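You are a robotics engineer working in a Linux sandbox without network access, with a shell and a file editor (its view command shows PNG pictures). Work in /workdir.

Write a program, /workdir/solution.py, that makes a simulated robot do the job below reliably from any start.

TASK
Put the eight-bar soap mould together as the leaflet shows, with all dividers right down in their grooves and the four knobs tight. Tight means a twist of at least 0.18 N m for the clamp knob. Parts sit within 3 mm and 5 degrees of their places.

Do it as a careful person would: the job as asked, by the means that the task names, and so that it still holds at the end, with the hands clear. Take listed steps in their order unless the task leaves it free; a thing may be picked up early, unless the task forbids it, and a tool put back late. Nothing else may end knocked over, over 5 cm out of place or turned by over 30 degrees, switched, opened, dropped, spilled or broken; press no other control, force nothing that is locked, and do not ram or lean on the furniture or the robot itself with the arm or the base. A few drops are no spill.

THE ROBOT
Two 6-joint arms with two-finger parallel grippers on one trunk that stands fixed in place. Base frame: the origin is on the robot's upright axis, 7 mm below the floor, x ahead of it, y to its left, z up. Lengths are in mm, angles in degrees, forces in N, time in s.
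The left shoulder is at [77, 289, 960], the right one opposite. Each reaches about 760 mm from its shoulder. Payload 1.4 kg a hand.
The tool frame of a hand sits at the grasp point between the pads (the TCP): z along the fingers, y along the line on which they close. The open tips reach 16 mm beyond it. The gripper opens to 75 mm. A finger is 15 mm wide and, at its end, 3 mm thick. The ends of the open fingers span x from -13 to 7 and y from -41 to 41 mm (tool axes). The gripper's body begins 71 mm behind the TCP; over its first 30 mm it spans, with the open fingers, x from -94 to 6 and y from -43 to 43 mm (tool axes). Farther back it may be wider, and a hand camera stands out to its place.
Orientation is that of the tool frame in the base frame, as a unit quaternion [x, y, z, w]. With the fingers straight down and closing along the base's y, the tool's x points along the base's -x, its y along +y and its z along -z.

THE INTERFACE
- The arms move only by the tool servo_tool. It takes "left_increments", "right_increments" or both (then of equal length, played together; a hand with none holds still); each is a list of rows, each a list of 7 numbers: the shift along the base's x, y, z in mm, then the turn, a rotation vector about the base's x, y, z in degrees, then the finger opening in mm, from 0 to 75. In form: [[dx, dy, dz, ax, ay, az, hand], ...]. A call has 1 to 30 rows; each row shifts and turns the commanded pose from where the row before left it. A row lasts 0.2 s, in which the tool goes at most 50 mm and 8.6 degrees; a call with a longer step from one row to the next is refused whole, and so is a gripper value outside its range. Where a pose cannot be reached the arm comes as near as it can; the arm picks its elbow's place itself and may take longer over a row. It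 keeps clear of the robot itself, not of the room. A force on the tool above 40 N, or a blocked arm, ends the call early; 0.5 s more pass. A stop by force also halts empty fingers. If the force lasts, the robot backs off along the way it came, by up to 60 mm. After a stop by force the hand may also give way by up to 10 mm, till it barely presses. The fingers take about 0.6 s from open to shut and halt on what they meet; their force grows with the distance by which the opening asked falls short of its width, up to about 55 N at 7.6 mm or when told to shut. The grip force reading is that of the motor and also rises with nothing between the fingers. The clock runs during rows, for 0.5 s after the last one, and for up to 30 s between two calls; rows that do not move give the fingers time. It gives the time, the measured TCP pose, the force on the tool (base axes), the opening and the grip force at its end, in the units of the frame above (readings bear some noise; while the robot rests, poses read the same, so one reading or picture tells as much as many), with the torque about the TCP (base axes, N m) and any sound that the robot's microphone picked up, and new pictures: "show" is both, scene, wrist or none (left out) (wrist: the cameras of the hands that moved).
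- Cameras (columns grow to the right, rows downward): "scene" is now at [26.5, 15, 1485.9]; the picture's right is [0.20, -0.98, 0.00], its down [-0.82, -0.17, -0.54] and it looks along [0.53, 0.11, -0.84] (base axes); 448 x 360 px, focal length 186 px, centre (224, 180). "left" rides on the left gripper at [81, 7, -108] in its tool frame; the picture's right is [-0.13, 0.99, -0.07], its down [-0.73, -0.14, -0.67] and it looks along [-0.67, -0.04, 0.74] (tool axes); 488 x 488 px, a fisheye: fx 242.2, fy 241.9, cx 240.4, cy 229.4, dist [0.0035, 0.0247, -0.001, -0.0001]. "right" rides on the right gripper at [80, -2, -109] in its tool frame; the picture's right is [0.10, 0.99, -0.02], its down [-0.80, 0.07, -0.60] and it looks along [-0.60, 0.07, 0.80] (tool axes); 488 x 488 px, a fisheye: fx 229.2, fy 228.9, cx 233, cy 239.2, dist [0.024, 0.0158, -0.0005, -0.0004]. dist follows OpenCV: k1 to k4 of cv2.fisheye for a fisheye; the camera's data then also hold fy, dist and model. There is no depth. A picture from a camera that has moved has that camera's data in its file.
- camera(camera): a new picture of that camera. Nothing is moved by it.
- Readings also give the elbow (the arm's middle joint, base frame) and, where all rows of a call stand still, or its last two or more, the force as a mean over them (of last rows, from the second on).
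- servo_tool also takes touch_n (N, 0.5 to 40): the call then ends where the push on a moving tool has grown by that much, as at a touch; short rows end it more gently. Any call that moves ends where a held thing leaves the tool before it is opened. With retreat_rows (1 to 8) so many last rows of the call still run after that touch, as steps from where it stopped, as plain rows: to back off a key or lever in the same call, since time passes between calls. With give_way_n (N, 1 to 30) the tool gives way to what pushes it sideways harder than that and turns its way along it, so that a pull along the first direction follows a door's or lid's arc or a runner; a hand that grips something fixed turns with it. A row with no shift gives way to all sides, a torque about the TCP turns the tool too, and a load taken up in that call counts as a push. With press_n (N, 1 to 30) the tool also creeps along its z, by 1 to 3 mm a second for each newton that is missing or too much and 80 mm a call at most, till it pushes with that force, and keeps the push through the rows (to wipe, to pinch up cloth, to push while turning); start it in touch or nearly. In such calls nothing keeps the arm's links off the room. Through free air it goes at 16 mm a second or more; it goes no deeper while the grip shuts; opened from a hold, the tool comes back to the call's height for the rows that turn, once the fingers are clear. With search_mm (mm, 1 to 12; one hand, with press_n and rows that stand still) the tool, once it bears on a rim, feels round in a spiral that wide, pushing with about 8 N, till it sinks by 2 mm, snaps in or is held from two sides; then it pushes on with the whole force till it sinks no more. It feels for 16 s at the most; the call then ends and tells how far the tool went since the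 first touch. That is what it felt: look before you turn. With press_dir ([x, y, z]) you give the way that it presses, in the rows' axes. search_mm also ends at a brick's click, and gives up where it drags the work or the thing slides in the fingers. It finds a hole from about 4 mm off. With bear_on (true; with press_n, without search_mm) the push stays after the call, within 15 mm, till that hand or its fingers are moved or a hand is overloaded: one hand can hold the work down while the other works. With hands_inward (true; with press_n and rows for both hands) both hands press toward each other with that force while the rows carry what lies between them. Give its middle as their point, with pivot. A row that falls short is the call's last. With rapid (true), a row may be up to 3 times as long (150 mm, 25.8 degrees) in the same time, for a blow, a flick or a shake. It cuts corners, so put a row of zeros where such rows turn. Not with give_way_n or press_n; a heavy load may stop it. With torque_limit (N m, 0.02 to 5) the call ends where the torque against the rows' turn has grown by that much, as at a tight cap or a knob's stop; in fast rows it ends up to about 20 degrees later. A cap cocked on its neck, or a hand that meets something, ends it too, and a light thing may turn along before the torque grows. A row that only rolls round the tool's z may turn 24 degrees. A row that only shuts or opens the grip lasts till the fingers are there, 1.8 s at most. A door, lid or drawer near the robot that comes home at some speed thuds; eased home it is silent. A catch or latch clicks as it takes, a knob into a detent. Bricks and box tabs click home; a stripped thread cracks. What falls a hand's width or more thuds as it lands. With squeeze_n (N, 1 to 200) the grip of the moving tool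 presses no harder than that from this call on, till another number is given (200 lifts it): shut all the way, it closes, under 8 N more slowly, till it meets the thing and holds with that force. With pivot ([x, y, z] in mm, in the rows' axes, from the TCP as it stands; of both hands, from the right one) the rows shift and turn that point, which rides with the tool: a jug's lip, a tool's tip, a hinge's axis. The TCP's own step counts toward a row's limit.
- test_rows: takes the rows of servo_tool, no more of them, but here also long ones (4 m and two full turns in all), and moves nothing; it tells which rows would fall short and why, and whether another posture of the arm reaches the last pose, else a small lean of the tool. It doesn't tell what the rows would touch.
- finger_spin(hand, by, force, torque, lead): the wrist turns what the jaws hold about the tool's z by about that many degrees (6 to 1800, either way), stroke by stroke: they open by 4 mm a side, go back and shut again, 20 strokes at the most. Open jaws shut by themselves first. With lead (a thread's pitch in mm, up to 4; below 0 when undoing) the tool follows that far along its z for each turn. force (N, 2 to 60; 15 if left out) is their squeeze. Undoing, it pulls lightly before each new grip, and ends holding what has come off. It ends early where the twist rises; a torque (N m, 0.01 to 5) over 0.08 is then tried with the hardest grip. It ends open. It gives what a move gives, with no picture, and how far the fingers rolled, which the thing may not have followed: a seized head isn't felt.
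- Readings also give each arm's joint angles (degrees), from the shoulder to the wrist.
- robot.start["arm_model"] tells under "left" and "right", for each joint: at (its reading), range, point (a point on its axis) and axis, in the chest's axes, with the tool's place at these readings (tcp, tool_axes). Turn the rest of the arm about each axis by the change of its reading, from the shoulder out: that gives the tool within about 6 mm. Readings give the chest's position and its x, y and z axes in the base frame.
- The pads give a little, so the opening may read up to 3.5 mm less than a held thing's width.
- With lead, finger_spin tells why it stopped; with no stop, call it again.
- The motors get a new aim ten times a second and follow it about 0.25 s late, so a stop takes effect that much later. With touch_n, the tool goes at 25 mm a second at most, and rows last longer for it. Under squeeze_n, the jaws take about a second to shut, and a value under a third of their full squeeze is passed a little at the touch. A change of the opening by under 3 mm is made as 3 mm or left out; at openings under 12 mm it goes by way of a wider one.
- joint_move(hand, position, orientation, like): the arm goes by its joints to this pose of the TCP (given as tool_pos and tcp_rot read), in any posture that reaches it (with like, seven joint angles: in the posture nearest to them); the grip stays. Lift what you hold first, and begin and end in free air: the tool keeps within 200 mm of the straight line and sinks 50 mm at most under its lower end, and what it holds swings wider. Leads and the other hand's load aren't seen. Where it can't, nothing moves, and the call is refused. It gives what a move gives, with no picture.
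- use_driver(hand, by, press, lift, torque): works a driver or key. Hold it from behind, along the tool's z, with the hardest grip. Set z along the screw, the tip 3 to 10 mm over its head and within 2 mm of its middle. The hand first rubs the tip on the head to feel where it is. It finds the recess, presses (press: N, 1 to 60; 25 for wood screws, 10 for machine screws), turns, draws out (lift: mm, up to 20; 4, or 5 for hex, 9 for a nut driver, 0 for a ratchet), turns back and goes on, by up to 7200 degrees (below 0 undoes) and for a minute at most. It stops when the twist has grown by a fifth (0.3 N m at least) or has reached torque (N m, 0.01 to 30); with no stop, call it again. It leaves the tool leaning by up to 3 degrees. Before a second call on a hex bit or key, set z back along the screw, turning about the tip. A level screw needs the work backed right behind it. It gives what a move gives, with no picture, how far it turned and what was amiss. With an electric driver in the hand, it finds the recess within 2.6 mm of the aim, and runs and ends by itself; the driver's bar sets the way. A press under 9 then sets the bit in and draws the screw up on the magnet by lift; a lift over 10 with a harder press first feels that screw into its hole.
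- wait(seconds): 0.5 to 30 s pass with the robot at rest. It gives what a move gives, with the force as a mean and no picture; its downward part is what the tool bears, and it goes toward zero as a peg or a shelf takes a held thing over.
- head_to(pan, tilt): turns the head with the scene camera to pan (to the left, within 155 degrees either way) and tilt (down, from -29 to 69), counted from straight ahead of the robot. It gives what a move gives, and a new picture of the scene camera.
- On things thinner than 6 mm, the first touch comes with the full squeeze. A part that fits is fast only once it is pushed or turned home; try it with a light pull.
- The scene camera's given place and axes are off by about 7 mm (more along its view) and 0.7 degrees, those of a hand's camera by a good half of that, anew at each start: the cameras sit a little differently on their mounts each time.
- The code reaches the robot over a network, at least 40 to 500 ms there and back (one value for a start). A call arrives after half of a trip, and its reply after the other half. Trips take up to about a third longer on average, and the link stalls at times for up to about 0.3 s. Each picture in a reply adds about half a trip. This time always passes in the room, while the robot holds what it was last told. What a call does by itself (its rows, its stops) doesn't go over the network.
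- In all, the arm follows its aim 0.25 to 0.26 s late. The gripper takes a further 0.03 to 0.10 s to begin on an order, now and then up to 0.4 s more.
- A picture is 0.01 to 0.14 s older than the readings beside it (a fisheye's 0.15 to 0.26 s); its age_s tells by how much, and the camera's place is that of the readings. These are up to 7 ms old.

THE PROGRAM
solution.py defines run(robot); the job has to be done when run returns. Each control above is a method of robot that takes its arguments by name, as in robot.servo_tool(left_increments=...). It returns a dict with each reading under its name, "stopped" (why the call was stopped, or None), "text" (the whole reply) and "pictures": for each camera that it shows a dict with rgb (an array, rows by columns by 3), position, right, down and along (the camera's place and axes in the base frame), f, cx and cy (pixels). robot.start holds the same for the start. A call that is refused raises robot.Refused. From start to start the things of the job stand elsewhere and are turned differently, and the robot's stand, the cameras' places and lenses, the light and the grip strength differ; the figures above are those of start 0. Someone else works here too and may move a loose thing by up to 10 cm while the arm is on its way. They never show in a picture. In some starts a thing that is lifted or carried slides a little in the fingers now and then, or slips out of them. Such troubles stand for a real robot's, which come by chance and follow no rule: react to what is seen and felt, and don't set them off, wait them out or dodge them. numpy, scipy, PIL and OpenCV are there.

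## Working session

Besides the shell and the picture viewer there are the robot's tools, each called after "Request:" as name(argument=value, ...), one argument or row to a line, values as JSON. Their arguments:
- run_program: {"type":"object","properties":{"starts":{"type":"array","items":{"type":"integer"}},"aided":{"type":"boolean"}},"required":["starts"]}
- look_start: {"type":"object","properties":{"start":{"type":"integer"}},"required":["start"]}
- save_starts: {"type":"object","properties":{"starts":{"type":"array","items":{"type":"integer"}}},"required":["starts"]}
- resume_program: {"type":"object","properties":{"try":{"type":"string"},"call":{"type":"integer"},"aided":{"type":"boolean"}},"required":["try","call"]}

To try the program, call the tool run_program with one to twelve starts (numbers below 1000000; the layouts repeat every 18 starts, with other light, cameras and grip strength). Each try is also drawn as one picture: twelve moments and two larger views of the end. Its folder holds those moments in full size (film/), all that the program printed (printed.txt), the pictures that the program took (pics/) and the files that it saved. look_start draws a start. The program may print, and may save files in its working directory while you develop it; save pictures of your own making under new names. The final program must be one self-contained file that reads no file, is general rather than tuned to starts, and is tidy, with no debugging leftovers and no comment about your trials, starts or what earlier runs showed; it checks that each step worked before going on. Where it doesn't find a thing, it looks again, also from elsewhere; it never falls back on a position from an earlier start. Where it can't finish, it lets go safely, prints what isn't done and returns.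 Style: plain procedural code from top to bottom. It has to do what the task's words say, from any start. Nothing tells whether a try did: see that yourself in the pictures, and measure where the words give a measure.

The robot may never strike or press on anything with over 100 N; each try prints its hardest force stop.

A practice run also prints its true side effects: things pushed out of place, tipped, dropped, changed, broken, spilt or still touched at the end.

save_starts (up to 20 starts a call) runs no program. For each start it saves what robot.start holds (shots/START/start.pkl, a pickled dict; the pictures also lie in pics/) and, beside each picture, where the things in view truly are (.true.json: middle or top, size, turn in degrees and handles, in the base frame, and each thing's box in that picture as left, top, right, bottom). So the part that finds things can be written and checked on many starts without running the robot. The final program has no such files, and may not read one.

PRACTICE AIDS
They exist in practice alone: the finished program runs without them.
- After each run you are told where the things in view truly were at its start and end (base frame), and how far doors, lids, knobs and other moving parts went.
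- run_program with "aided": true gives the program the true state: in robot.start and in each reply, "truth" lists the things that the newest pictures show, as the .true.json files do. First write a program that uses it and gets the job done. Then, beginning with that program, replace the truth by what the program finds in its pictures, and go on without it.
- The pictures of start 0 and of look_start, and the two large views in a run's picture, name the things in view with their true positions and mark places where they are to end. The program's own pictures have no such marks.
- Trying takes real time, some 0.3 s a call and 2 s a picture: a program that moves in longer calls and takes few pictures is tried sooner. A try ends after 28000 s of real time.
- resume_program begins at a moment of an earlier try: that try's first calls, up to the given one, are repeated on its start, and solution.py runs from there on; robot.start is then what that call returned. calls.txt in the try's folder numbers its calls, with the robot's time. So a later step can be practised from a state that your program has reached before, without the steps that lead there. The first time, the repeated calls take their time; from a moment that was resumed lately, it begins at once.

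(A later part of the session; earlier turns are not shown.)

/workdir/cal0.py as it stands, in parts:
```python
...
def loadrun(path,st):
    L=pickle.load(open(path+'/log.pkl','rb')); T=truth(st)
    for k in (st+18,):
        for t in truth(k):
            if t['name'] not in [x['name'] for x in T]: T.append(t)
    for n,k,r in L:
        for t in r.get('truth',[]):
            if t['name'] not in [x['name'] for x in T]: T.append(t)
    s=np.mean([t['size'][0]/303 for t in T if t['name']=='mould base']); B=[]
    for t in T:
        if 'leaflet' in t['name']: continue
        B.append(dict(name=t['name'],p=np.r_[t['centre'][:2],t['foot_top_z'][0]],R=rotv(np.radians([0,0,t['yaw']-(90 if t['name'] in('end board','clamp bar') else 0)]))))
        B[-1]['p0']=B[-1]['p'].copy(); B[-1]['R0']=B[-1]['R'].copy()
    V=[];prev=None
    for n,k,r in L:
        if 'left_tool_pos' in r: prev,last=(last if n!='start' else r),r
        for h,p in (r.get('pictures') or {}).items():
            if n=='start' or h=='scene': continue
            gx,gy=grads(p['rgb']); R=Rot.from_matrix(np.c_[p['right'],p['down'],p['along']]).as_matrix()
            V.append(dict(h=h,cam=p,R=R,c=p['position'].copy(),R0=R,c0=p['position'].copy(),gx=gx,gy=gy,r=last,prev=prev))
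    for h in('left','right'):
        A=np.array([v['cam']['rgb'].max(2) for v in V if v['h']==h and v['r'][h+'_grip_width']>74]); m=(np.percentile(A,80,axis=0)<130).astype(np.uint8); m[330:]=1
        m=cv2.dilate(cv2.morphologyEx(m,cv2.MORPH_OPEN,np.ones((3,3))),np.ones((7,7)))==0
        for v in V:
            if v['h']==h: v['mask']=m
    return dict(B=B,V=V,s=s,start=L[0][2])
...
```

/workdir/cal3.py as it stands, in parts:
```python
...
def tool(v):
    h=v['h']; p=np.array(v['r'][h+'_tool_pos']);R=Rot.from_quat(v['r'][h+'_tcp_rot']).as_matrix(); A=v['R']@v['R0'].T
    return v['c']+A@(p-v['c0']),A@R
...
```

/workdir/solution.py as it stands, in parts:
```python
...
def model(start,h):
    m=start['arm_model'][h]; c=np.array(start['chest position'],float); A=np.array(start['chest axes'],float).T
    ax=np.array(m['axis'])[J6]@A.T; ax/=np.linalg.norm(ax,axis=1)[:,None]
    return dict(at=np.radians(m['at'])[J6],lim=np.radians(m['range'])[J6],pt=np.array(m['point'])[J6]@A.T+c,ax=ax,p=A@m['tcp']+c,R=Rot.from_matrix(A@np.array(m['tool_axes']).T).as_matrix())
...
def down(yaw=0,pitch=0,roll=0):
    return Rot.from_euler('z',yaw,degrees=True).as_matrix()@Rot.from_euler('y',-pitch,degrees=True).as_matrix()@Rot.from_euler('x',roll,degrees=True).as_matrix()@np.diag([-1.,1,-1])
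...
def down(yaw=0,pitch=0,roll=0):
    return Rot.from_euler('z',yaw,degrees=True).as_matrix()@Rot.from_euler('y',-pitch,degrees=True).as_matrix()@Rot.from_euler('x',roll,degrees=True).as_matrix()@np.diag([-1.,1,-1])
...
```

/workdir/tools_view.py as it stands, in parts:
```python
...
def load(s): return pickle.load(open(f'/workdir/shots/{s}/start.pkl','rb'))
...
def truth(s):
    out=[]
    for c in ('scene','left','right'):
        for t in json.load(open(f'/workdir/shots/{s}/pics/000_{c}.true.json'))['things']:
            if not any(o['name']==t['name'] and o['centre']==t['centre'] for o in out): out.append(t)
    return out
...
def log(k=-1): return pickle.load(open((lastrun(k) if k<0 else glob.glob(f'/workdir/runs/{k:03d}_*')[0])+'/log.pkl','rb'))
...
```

View /workdir/tmp/a.png

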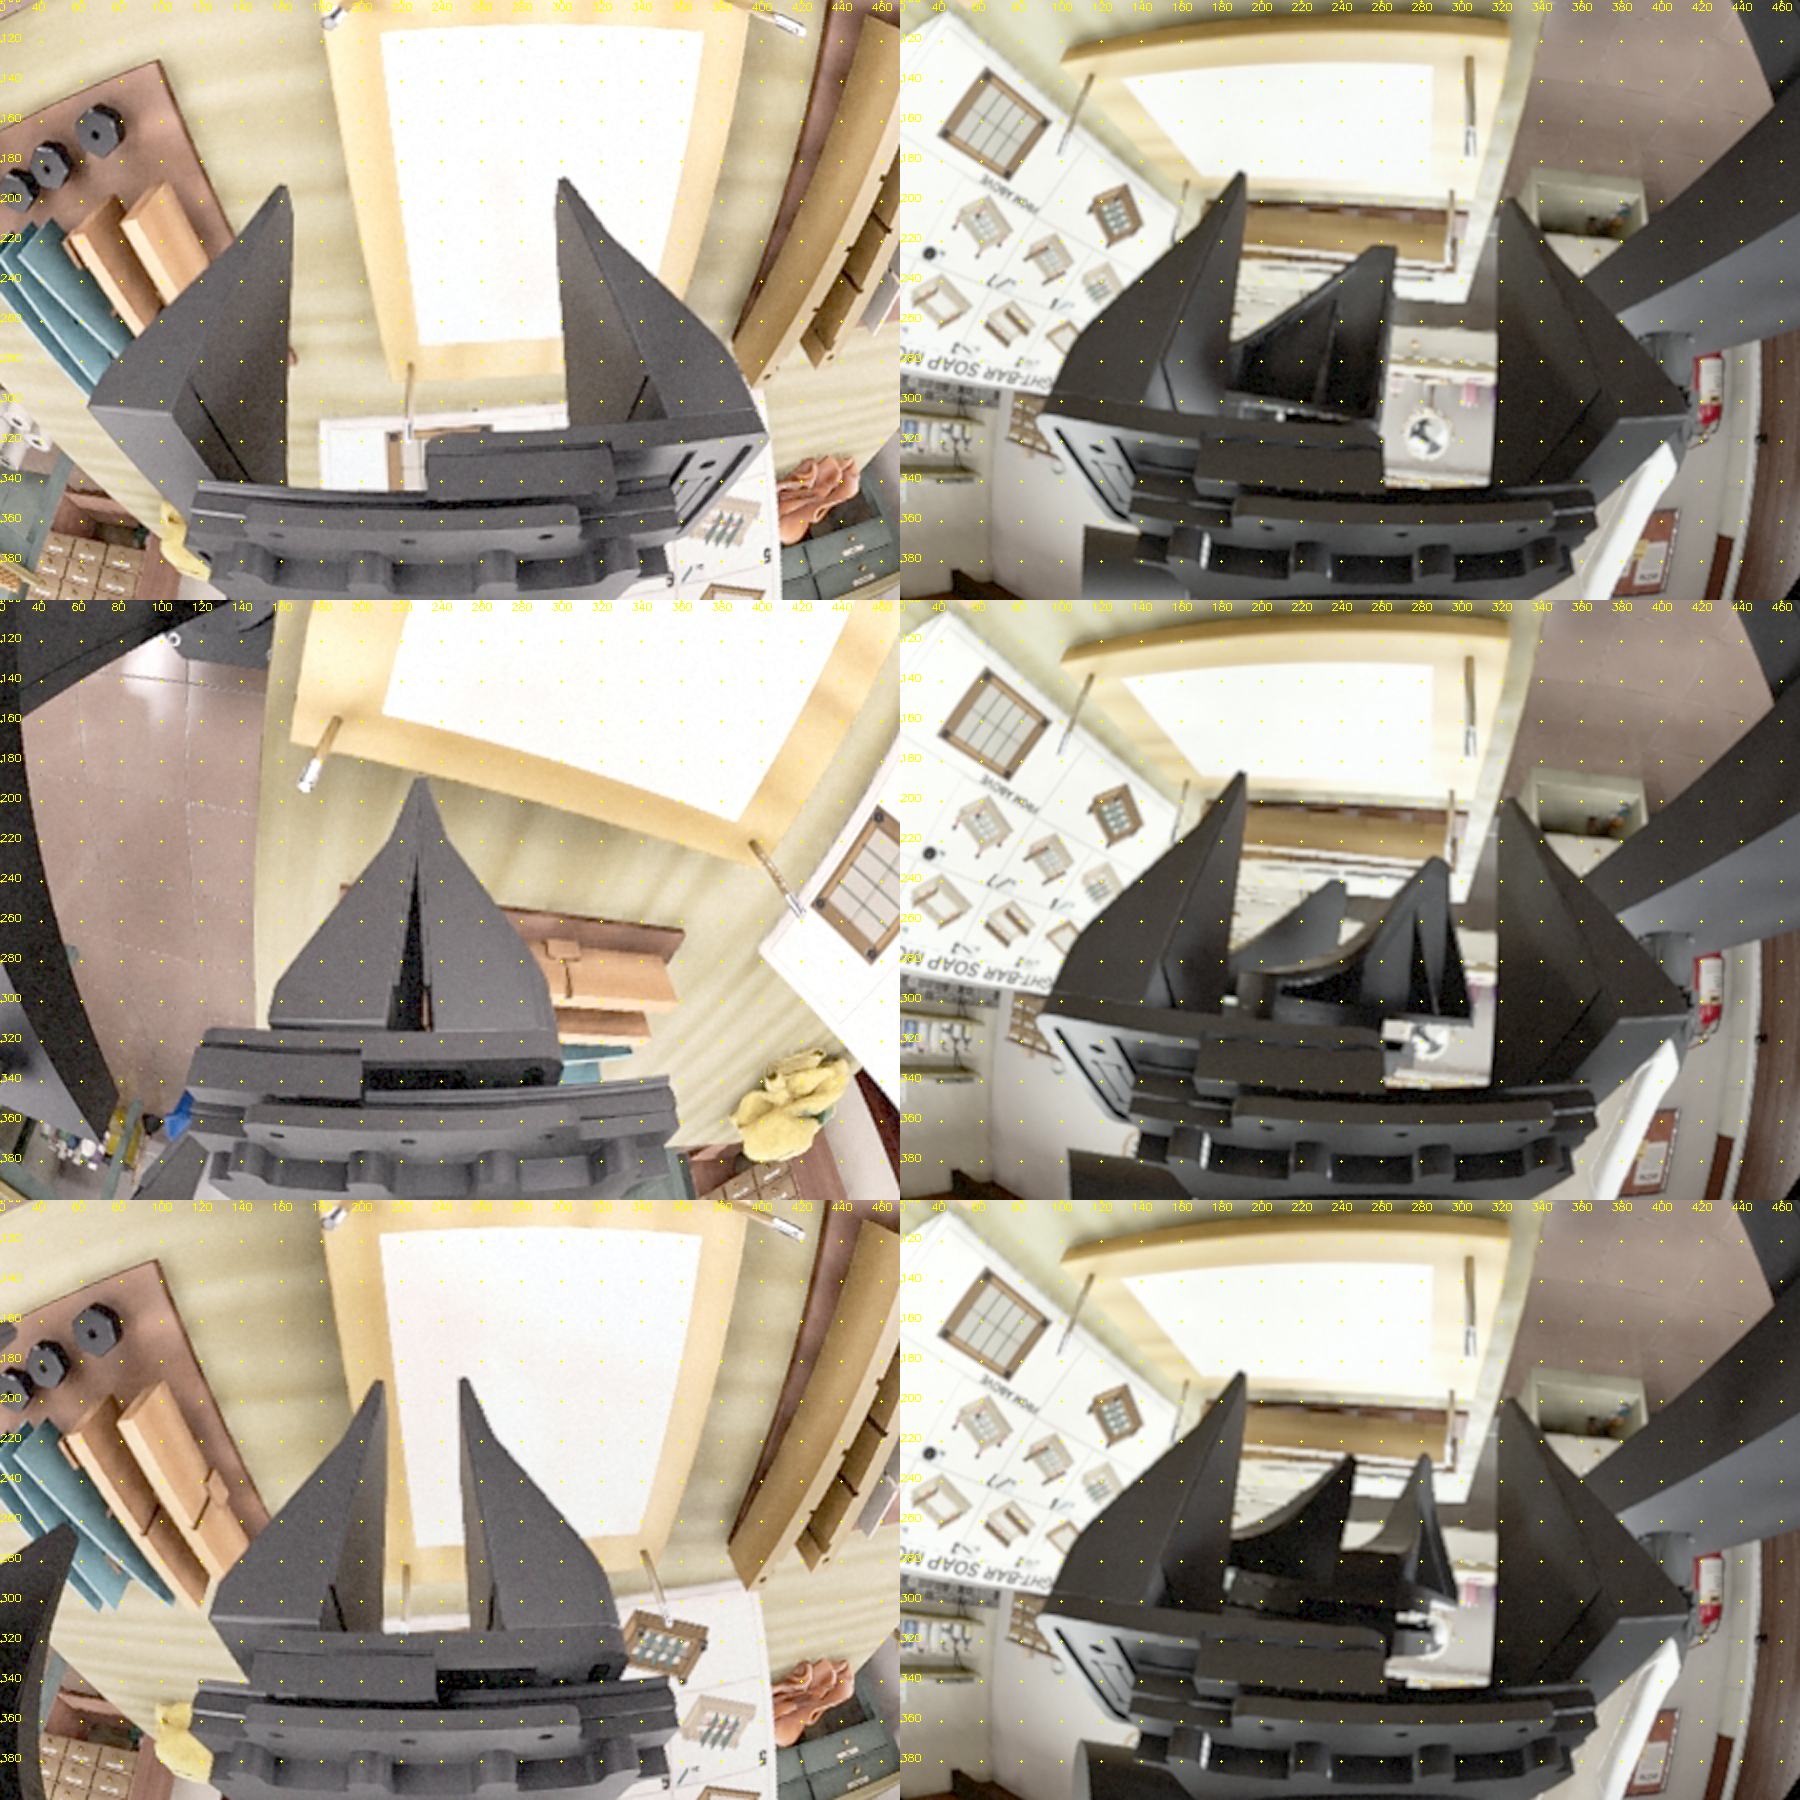

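```bash
cd /workdir
sed -i "s/ and v\['r'\]\[h+'_grip_width'\]>74\]/ and (v['r'][h+'_grip_width']>74 or st==17)]/" cal0.py; python3 cal3.py
```

```text
(no output)
```

View /workdir/tmp/a.png

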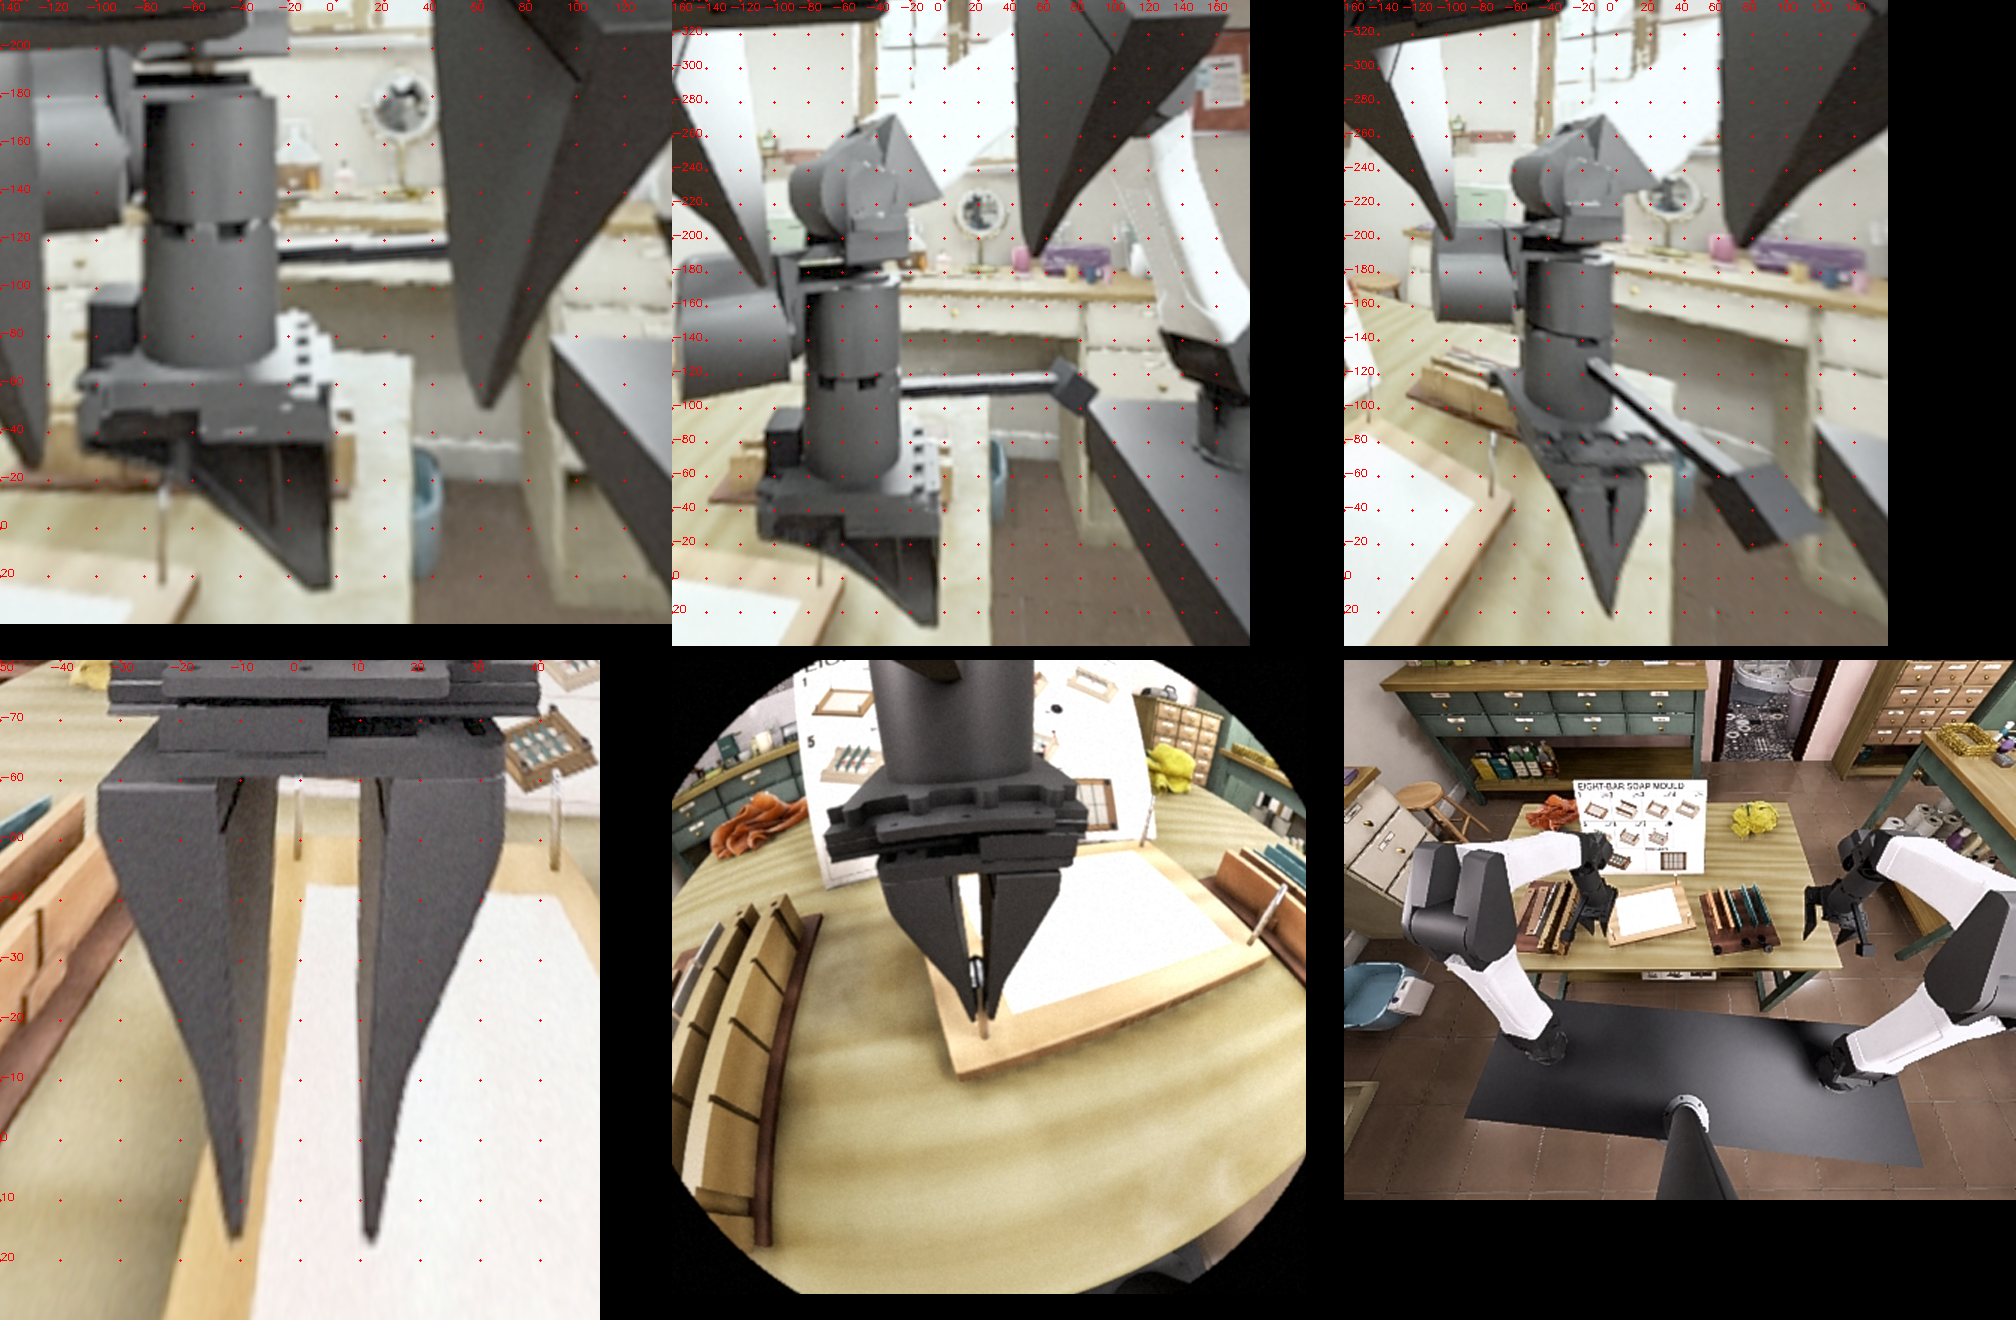

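```bash
cd /workdir
mkdir -p src; cat > src/a_geom.py <<'E'
"""Assemble the eight-bar soap mould with two arms.

Lengths are in mm, angles in radians unless a name says degrees, poses are 4x4 matrices.
"""
import itertools

import cv2
import numpy as np
from scipy import ndimage
from scipy.spatial.transform import Rotation

HANDS = ("left", "right")
OTHER = {"left": "right", "right": "left"}
SIGN = {"left": 1.0, "right": -1.0}
DEG = np.pi / 180
UP = np.array([0.0, 0.0, 1.0])
RNG = np.random.default_rng(1)

ROBOT = {}  # the robot and its latest readings
ARM = {hand: {} for hand in HANDS}  # each arm's build, command and load
BODY = {}  # the things on the bench, by name


class Trouble(Exception):
    """A step did not work out."""


# ---------------------------------------------------------------- poses

def pose(p=(0, 0, 0), turn=(0, 0, 0)):
    """Pose from a position and a rotation vector."""
    T = np.eye(4)
    T[:3, :3] = cv2.Rodrigues(np.array(turn, float))[0]
    T[:3, 3] = p
    return T


def shift(x=0.0, y=0.0, z=0.0):
    return pose((x, y, z))


def spin(axis, angle):
    """Turn about axis 0, 1 or 2, for one angle or an array of them."""
    angle = np.asarray(angle, float)
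    T = np.zeros(angle.shape + (4, 4))
    i, j = (axis + 1) % 3, (axis + 2) % 3
    T[..., axis, axis] = T[..., 3, 3] = 1
    T[..., i, i] = T[..., j, j] = np.cos(angle)
    T[..., j, i] = np.sin(angle)
    T[..., i, j] = -T[..., j, i]
    return T


def inv(T):
    return np.linalg.inv(T)


def apply(T, points):
    """Points (n, 3) carried by one pose or by a stack of poses."""
    return np.asarray(points, float) @ np.swapaxes(T[..., :3, :3], -1, -2) + T[..., None, :3, 3]


def nudge(T, step):
    """T shifted by step[:3] and turned about its own origin by step[3:], in the outer axes."""
    out = pose(T[:3, 3] + step[:3], step[3:])
    out[:3, :3] = out[:3, :3] @ T[:3, :3]
    return out


def gap(A, B):
    """The step that nudges A into B."""
    return np.r_[B[:3, 3] - A[:3, 3], Rotation.from_matrix(B[:3, :3] @ A[:3, :3].T).as_rotvec()]


def norm(v):
    return np.sqrt(np.sum(np.square(v), axis=-1))


def unit(v):
    return v / (norm(v)[..., None] + 1e-12)


def heading(T):
    return np.arctan2(T[1, 0], T[0, 0])


def hand_pose(p, yaw=0.0, lean=0.0):
    """Fingers down at p, the camera looking along yaw, the fingertips leaning ahead by lean."""
    return pose(p) @ spin(2, yaw) @ spin(1, np.pi - lean)


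# ---------------------------------------------------------------- arm kinematics
# Joint angles count from the posture with the upper arm upright, the forearm ahead and the fingers down.

def read_arm_build(hand, start):
    """Take link lengths and joint ranges from the robot's own description."""
    model = start["arm_model"][hand]
    used = [0, 1, 3, 4, 5, 6]
    zero = np.array([0, 0, 90, 90, 90, 0])
    points = np.array(model["point"])[used] + start["chest position"]
    points = np.vstack([points, np.add(model["tcp"], start["chest position"])])
    turns = unit(np.array(model["axis"])[used]) * ((zero - np.array(model["at"])[used]) * DEG)[:, None]
    for i in reversed(range(6)):
        points[i + 1:] = apply(pose(points[i], turns[i]), points[i + 1:] - points[i])
    root = np.r_[points[0, :2], points[1, 2]]
    wrist = np.r_[points[5, :2], points[4, 2]]
    chain = np.array([root, points[1], points[2], points[3], wrist, points[6]])
    ARM[hand].update(root=root, links=np.diff(chain, axis=0) * [1, 0, 1],
                     limits=(np.array(model["range"])[used] - zero[:, None]) * DEG)


def arm_frames(hand, q):
    """Frames at the shoulder, the elbow, both wrist joints and the tool."""
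    q, links = np.asarray(q), ARM[hand]["links"]
    shoulder = pose(ARM[hand]["root"]) @ spin(2, q[..., 0]) @ pose(links[0]) @ spin(1, q[..., 1])
    elbow = shoulder @ pose(links[1]) @ spin(1, q[..., 2])
    knuckle = elbow @ pose(links[2]) @ spin(1, q[..., 3])
    wrist = knuckle @ pose(links[3]) @ spin(0, q[..., 4])
    return shoulder, elbow, knuckle, wrist, wrist @ spin(2, q[..., 5]) @ pose(links[4], (0, np.pi, 0))


def forward(hand, q):
    return arm_frames(hand, q)[-1]


def inverse(hand, T):
    """Joint angles for tool poses, and the room left to the nearest limit (below 0: out of reach)."""
    arm = ARM[hand]
    links = arm["links"]
    x, z = T[..., :3, 0], T[..., :3, 2]
    wrist = T[..., :3, 3] + x * links[4, 0] + z * links[4, 2] - arm["root"]
    ahead = unit(wrist * [1, 1, 0])
    side = np.cross(UP, ahead)
    axis5 = unit(np.cross(z, side))
    pitch = np.arctan2(-axis5[..., 2], np.sum(axis5 * ahead, -1))
    out = norm(wrist[..., :2]) - links[0, 0] - links[3, 2] * np.sin(pitch)
    high = wrist[..., 2] - links[3, 2] * np.cos(pitch)
    upper, fore = norm(links[1]), norm(links[2])
    cosine = (out ** 2 + high ** 2 - upper ** 2 - fore ** 2) / (2 * upper * fore)
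    bend = np.arccos(np.clip(cosine, -1, 1))
    q2 = np.arctan2(out, high) - np.arctan2(fore * np.sin(bend), upper + fore * np.cos(bend))
    rest2, rest3 = np.arctan2(links[1:3, 0], links[1:3, 2])
    q2, q3 = q2 - rest2, bend - rest3 + rest2
    q = np.stack([np.arctan2(ahead[..., 1], ahead[..., 0]), q2, q3, pitch - q2 - q3,
                  np.arcsin(np.clip(np.sum(z * side, -1), -1, 1)),
                  np.arctan2(np.sum(np.cross(axis5, x) * z, -1), -np.sum(axis5 * x, -1))], -1)
    room = np.minimum(q - arm["limits"][:, 0], arm["limits"][:, 1] - q).min(-1)
    return q, np.minimum(room, bend - 16 * DEG - np.maximum(cosine - 1, 0))
E
cat > feas.py <<'E'
exec(open('src/a_geom.py').read())
from tools_view import load,truth
np.set_printoptions(precision=2,suppress=True,linewidth=200)
st=load(0)
for h in HANDS:
    read_arm_build(h,st); T=pose(st[h+'_tool_pos'],Rotation.from_quat(st[h+'_tcp_rot']).as_rotvec()); q,r=inverse(h,T); print(ARM[h]['links'].ravel(),q/DEG,st[h+'_joint angles'],gap(T,forward(h,q)))
def grasps(kind):
    if kind=='knob': return np.array([hand_pose((0,0,20),y*60*DEG,l*DEG) for y in range(6) for l in range(-20,36,5)])
    off={'side':70,'end':35,'long':40,'cross':35,'bar':50}[kind]; z=14 if kind=='bar' else 42
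    return np.array([hand_pose((x,0,z),y,l*DEG) for x in np.linspace(-off,off,7) for y in(0,np.pi) for l in range(-20,36,5)])
G={k:grasps(k) for k in('side','end','long','cross','bar','knob')}
N={'grooved side':'side','end board':'end','long divider':'long','cross divider':'cross','clamp bar':'bar','clamp knob':'knob'}
SE=[('side',0,-90,18,0),('side',0,90,18,180),('end',113,0,18,90),('end',-113,0,18,-90),('long',0,0,19,0)]+[('cross',x,0,19,90) for x in(-55,0,55)]+[('bar',x,0,63,90) for x in(-128,128)]+[('knob',x,y,73,0) for x in(-128,128) for y in(-90,90)]
def ok(h,T,k,up): return np.minimum(inverse(h,T@G[k])[1],inverse(h,shift(z=up)@T@G[k])[1])>4*DEG
def code(B,s,P):
    o=''
    for k,x,y,z,a in SE:
        best='X'
        for sym in ([0] if k in('side','end') else [0,180] if k!='knob' else range(0,360,30)):
            T=B@pose(np.array([x,y,z])*s,(0,0,(a+sym)*DEG))
            for h in HANDS:
                m=ok(h,T,k,{'side':80,'bar':25,'knob':20}.get(k,55))
                if k=='knob': m=m&ok(h,T@spin(2,.6),k,0)&ok(h,T@spin(2,-.6),k,0)
                if m.any():
                    n=[(m&p[h]).any() for p in P[k]]
                    best=min(best,'.' if all(n) else ':' if any(n) else 'R' if all(p[h].any() for p in P[k]) else 'T')
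        o+=best
    return ' '.join([o[:2],o[2:4],o[4],o[5:8],o[8:10],o[10:]])
for i in range(18):
    TT=truth(i); b=TT[0]; s=b['size'][0]/303; P={k:[] for k in G}; bad=[]
    for t in TT:
        if t['name'] in N:
            k=N[t['name']]; T=pose(t['centre'][:2]+t['foot_top_z'][:1],(0,0,(t['yaw']-(90 if k in('end','bar') else 0))*DEG)); P[k].append({h:ok(h,T,k,60) for h in HANDS})
            if not any(v.any() for v in P[k][-1].values()): bad.append(k)
    B=lambda dx,dy,da:pose((b['centre'][0]+dx,b['centre'][1]+dy,b['foot_top_z'][0]),(0,0,(b['yaw']+da)*DEG))
    sc=lambda c:c.count('X')*100+c.count('T')*3+c.count('R')*2+c.count(':')*.3
    c1=min(((code(B(*d),s,P),d) for d in [(x,y,a) for x,y in((0,0),(-42,0),(-30,-30),(-30,30)) for a in(0,-20,20)]),key=lambda c:sc(c[0]))
    print('%2d'%i,code(B(0,0,0),s,P),' |',*c1,' |',code(B(min(0,370-b['centre'][0]),0,0),s,P),bad)
E
python3 feas.py; python3 -c "
from tools_view import *
print([t for t in truth(7) if 'leaflet' in t['name']]); print([t for n,k,r in log(4) for t in r.get('truth',[]) if 'leaflet' in t['name']][:1])"
```

```text
[  20.03   -0.      0.      0.      0.    263.97  244.92   -0.     60.01    0.05    0.    -74.    -43.97   -0.   -166.29] [-31.85  17.17  -2.77 -13.12   0.55  31.75] [31.9, 17.2, 0.0, 87.1, 77.0, 90.6, 31.8] [ 0.04 -0.02 -0.    0.   -0.    0.  ]
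[  19.96    0.      0.      0.07   -0.    263.96  244.94    0.     59.98    0.08   -0.    -74.    -44.     -0.   -166.28] [-37.72   4.63  12.81 -17.59  -0.75  37.38] [-37.7, 4.6, 0.0, 102.8, 72.4, 90.8, -37.4] [ 0.06 -0.05  0.    0.   -0.    0.  ]
 0 R. .T . ... .. ::..  | .. .T . ... .. ::.. (-42, 0, -20)  | R. .R . ... .. .:.. []
 1 R. T: . ... .. ..::  | :: :: . ... .. ..:. (0, 0, 20)  | .: T: . ... .. ..:. []
 2 R. .R . ::: .. .:..  | .. .. . ... .. .... (-42, 0, -20)  | R. .R . ::: .. .:.. []
 3 .. .T . T.. .. ::.:  | .. .T . ... .. .:.. (-30, -30, 0)  | .. .T . ... .. .:.. []
 4 .T .. . ... .. .X..  | .T .. . ... .. .... (-42, 0, 0)  | .T .. . ... .. .... []
 5 .. :: . TT. :: ::.:  | R. :: . ... .: ::.: (-42, 0, 20)  | .. :: . T.. .. ::.. []
 6 :T .T . ... .. .:..  | R. .R . ... .. .:.. (-42, 0, 0)  | R. .. . ... .. .:.. []
 7 .. :. . ... .. ....  | .. .. . ... .. .... (-42, 0, 20)  | .. :. . ... .. .... []
 8 .X .R . TT: .. .:.:  | .T .R . TT. .. .:.. (-42, 0, -20)  | .. .R . :.. .. .... []
 9 :: RT . T.. X. :::.  | :: R. . ... T. :.:. (-42, 0, -20)  | :: R. . ... .. ::.. []
10 :: :. . ::: .. .:.:  | :: .. . ::: .. ...: (-30, -30, 0)  | :: .. . ::: .. .:.: []
11 .X .T . T.. :: .:.:  | .. .T . T.. :: .:.. (-42, 0, 0)  | :. .T . ... :: .... []
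12 .. .R . TT: .. ...:  | R. .R . ::: .. ...: (-42, 0, 20)  | .. .R . T:: .. .... []
13 .. .: . :.. .. ....  | .. .: . ... .. .... (-30, -30, 0)  | .. .: . :.. .. .... []
14 .T .T . TT. :: ::..  | .. .T . ... :: ::.: (-30, -30, 20)  | .. .T . T.. :: ::.. []
15 .R .X . TTT X. :X..  | .R .R . TTT .: ::.. (-42, 0, 20)  | .R .. . ... .. .... []
16 .R :X . ... X. :X:.  | .R :. . ... T. :.:. (-42, 0, -20)  | .R :. . ... .. :... []
17 .X .T . TTT .. ::.X  | .. .T . TT. .. ::.: (-42, 0, 0)  | R. .T . ... .. .:.. []
[{'name': 'soap mould leaflet', 'centre': [659.0, 345.0, 882.0], 'size': [420.0, 193.0, 265.0], 'yaw': -72.0, 'tilt': 0, 'foot_top_z': [750.0, 1015.0], 'box': [175, 98, 260, 160]}]
[{'name': 'soap mould leaflet', 'centre': [706.0, 69.0, 879.0], 'size': [420.0, 193.0, 265.0], 'yaw': -79.0, 'tilt': 0, 'foot_top_z': [747.0, 1012.0]}]
```

```bash
cd /workdir && ls && cat src/a_geom.py
```

```text
cal0.py
cal1.py
cal2.py
cal3.py
explib.py
feas.py
kin.py
pics
plan.py
runs
shots
solution.py
src
start0
tmp
tools_view.py
"""Assemble the eight-bar soap mould with two arms.

Lengths are in mm, angles in radians unless a name says degrees, poses are 4x4 matrices.
"""
import itertools

import cv2
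import numpy as np
from scipy import ndimage
from scipy.spatial.transform import Rotation

HANDS = ("left", "right")
OTHER = {"left": "right", "right": "left"}
SIGN = {"left": 1.0, "right": -1.0}
DEG = np.pi / 180
UP = np.array([0.0, 0.0, 1.0])
RNG = np.random.default_rng(1)

ROBOT = {}  # the robot and its latest readings
ARM = {hand: {} for hand in HANDS}  # each arm's build, command and load
BODY = {}  # the things on the bench, by name


class Trouble(Exception):
    """A step did not work out."""


# ---------------------------------------------------------------- poses

def pose(p=(0, 0, 0), turn=(0, 0, 0)):
    """Pose from a position and a rotation vector."""
    T = np.eye(4)
    T[:3, :3] = cv2.Rodrigues(np.array(turn, float))[0]
    T[:3, 3] = p
    return T


def shift(x=0.0, y=0.0, z=0.0):
    return pose((x, y, z))


def spin(axis, angle):
    """Turn about axis 0, 1 or 2, for one angle or an array of them."""
    angle = np.asarray(angle, float)
    T = np.zeros(angle.shape + (4, 4))
    i, j = (axis + 1) % 3, (axis + 2) % 3
    T[..., axis, axis] = T[..., 3, 3] = 1
    T[..., i, i] = T[..., j, j] = np.cos(angle)
    T[..., j, i] = np.sin(angle)
    T[..., i, j] = -T[..., j, i]
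    return T


def inv(T):
    return np.linalg.inv(T)


def apply(T, points):
    """Points (n, 3) carried by one pose or by a stack of poses."""
    return np.asarray(points, float) @ np.swapaxes(T[..., :3, :3], -1, -2) + T[..., None, :3, 3]


def nudge(T, step):
    """T shifted by step[:3] and turned about its own origin by step[3:], in the outer axes."""
    out = pose(T[:3, 3] + step[:3], step[3:])
    out[:3, :3] = out[:3, :3] @ T[:3, :3]
    return out


def gap(A, B):
    """The step that nudges A into B."""
    return np.r_[B[:3, 3] - A[:3, 3], Rotation.from_matrix(B[:3, :3] @ A[:3, :3].T).as_rotvec()]


def norm(v):
    return np.sqrt(np.sum(np.square(v), axis=-1))


def unit(v):
    return v / (norm(v)[..., None] + 1e-12)


def heading(T):
    return np.arctan2(T[1, 0], T[0, 0])


def hand_pose(p, yaw=0.0, lean=0.0):
    """Fingers down at p, the camera looking along yaw, the fingertips leaning ahead by lean."""
    return pose(p) @ spin(2, yaw) @ spin(1, np.pi - lean)


# ---------------------------------------------------------------- arm kinematics
# Joint angles count from the posture with the upper arm upright, the forearm ahead and the fingers down.

def read_arm_build(hand, start):
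    """Take link lengths and joint ranges from the robot's own description."""
    model = start["arm_model"][hand]
    used = [0, 1, 3, 4, 5, 6]
    zero = np.array([0, 0, 90, 90, 90, 0])
    points = np.array(model["point"])[used] + start["chest position"]
    points = np.vstack([points, np.add(model["tcp"], start["chest position"])])
    turns = unit(np.array(model["axis"])[used]) * ((zero - np.array(model["at"])[used]) * DEG)[:, None]
    for i in reversed(range(6)):
        points[i + 1:] = apply(pose(points[i], turns[i]), points[i + 1:] - points[i])
    root = np.r_[points[0, :2], points[1, 2]]
    wrist = np.r_[points[5, :2], points[4, 2]]
    chain = np.array([root, points[1], points[2], points[3], wrist, points[6]])
    ARM[hand].update(root=root, links=np.diff(chain, axis=0) * [1, 0, 1],
                     limits=(np.array(model["range"])[used] - zero[:, None]) * DEG)


def arm_frames(hand, q):
    """Frames at the shoulder, the elbow, both wrist joints and the tool."""
    q, links = np.asarray(q), ARM[hand]["links"]
    shoulder = pose(ARM[hand]["root"]) @ spin(2, q[..., 0]) @ pose(links[0]) @ spin(1, q[..., 1])
    elbow = shoulder @ pose(links[1]) @ spin(1, q[..., 2])
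    knuckle = elbow @ pose(links[2]) @ spin(1, q[..., 3])
    wrist = knuckle @ pose(links[3]) @ spin(0, q[..., 4])
    return shoulder, elbow, knuckle, wrist, wrist @ spin(2, q[..., 5]) @ pose(links[4], (0, np.pi, 0))


def forward(hand, q):
    return arm_frames(hand, q)[-1]


def inverse(hand, T):
    """Joint angles for tool poses, and the room left to the nearest limit (below 0: out of reach)."""
    arm = ARM[hand]
    links = arm["links"]
    x, z = T[..., :3, 0], T[..., :3, 2]
    wrist = T[..., :3, 3] + x * links[4, 0] + z * links[4, 2] - arm["root"]
    ahead = unit(wrist * [1, 1, 0])
    side = np.cross(UP, ahead)
    axis5 = unit(np.cross(z, side))
    pitch = np.arctan2(-axis5[..., 2], np.sum(axis5 * ahead, -1))
    out = norm(wrist[..., :2]) - links[0, 0] - links[3, 2] * np.sin(pitch)
    high = wrist[..., 2] - links[3, 2] * np.cos(pitch)
    upper, fore = norm(links[1]), norm(links[2])
    cosine = (out ** 2 + high ** 2 - upper ** 2 - fore ** 2) / (2 * upper * fore)
    bend = np.arccos(np.clip(cosine, -1, 1))
    q2 = np.arctan2(out, high) - np.arctan2(fore * np.sin(bend), upper + fore * np.cos(bend))
    rest2, rest3 = np.arctan2(links[1:3, 0], links[1:3, 2])
    q2, q3 = q2 - rest2, bend - rest3 + rest2
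    q = np.stack([np.arctan2(ahead[..., 1], ahead[..., 0]), q2, q3, pitch - q2 - q3,
                  np.arcsin(np.clip(np.sum(z * side, -1), -1, 1)),
                  np.arctan2(np.sum(np.cross(axis5, x) * z, -1), -np.sum(axis5 * x, -1))], -1)
    room = np.minimum(q - arm["limits"][:, 0], arm["limits"][:, 1] - q).min(-1)
    return q, np.minimum(room, bend - 16 * DEG - np.maximum(cosine - 1, 0))
```

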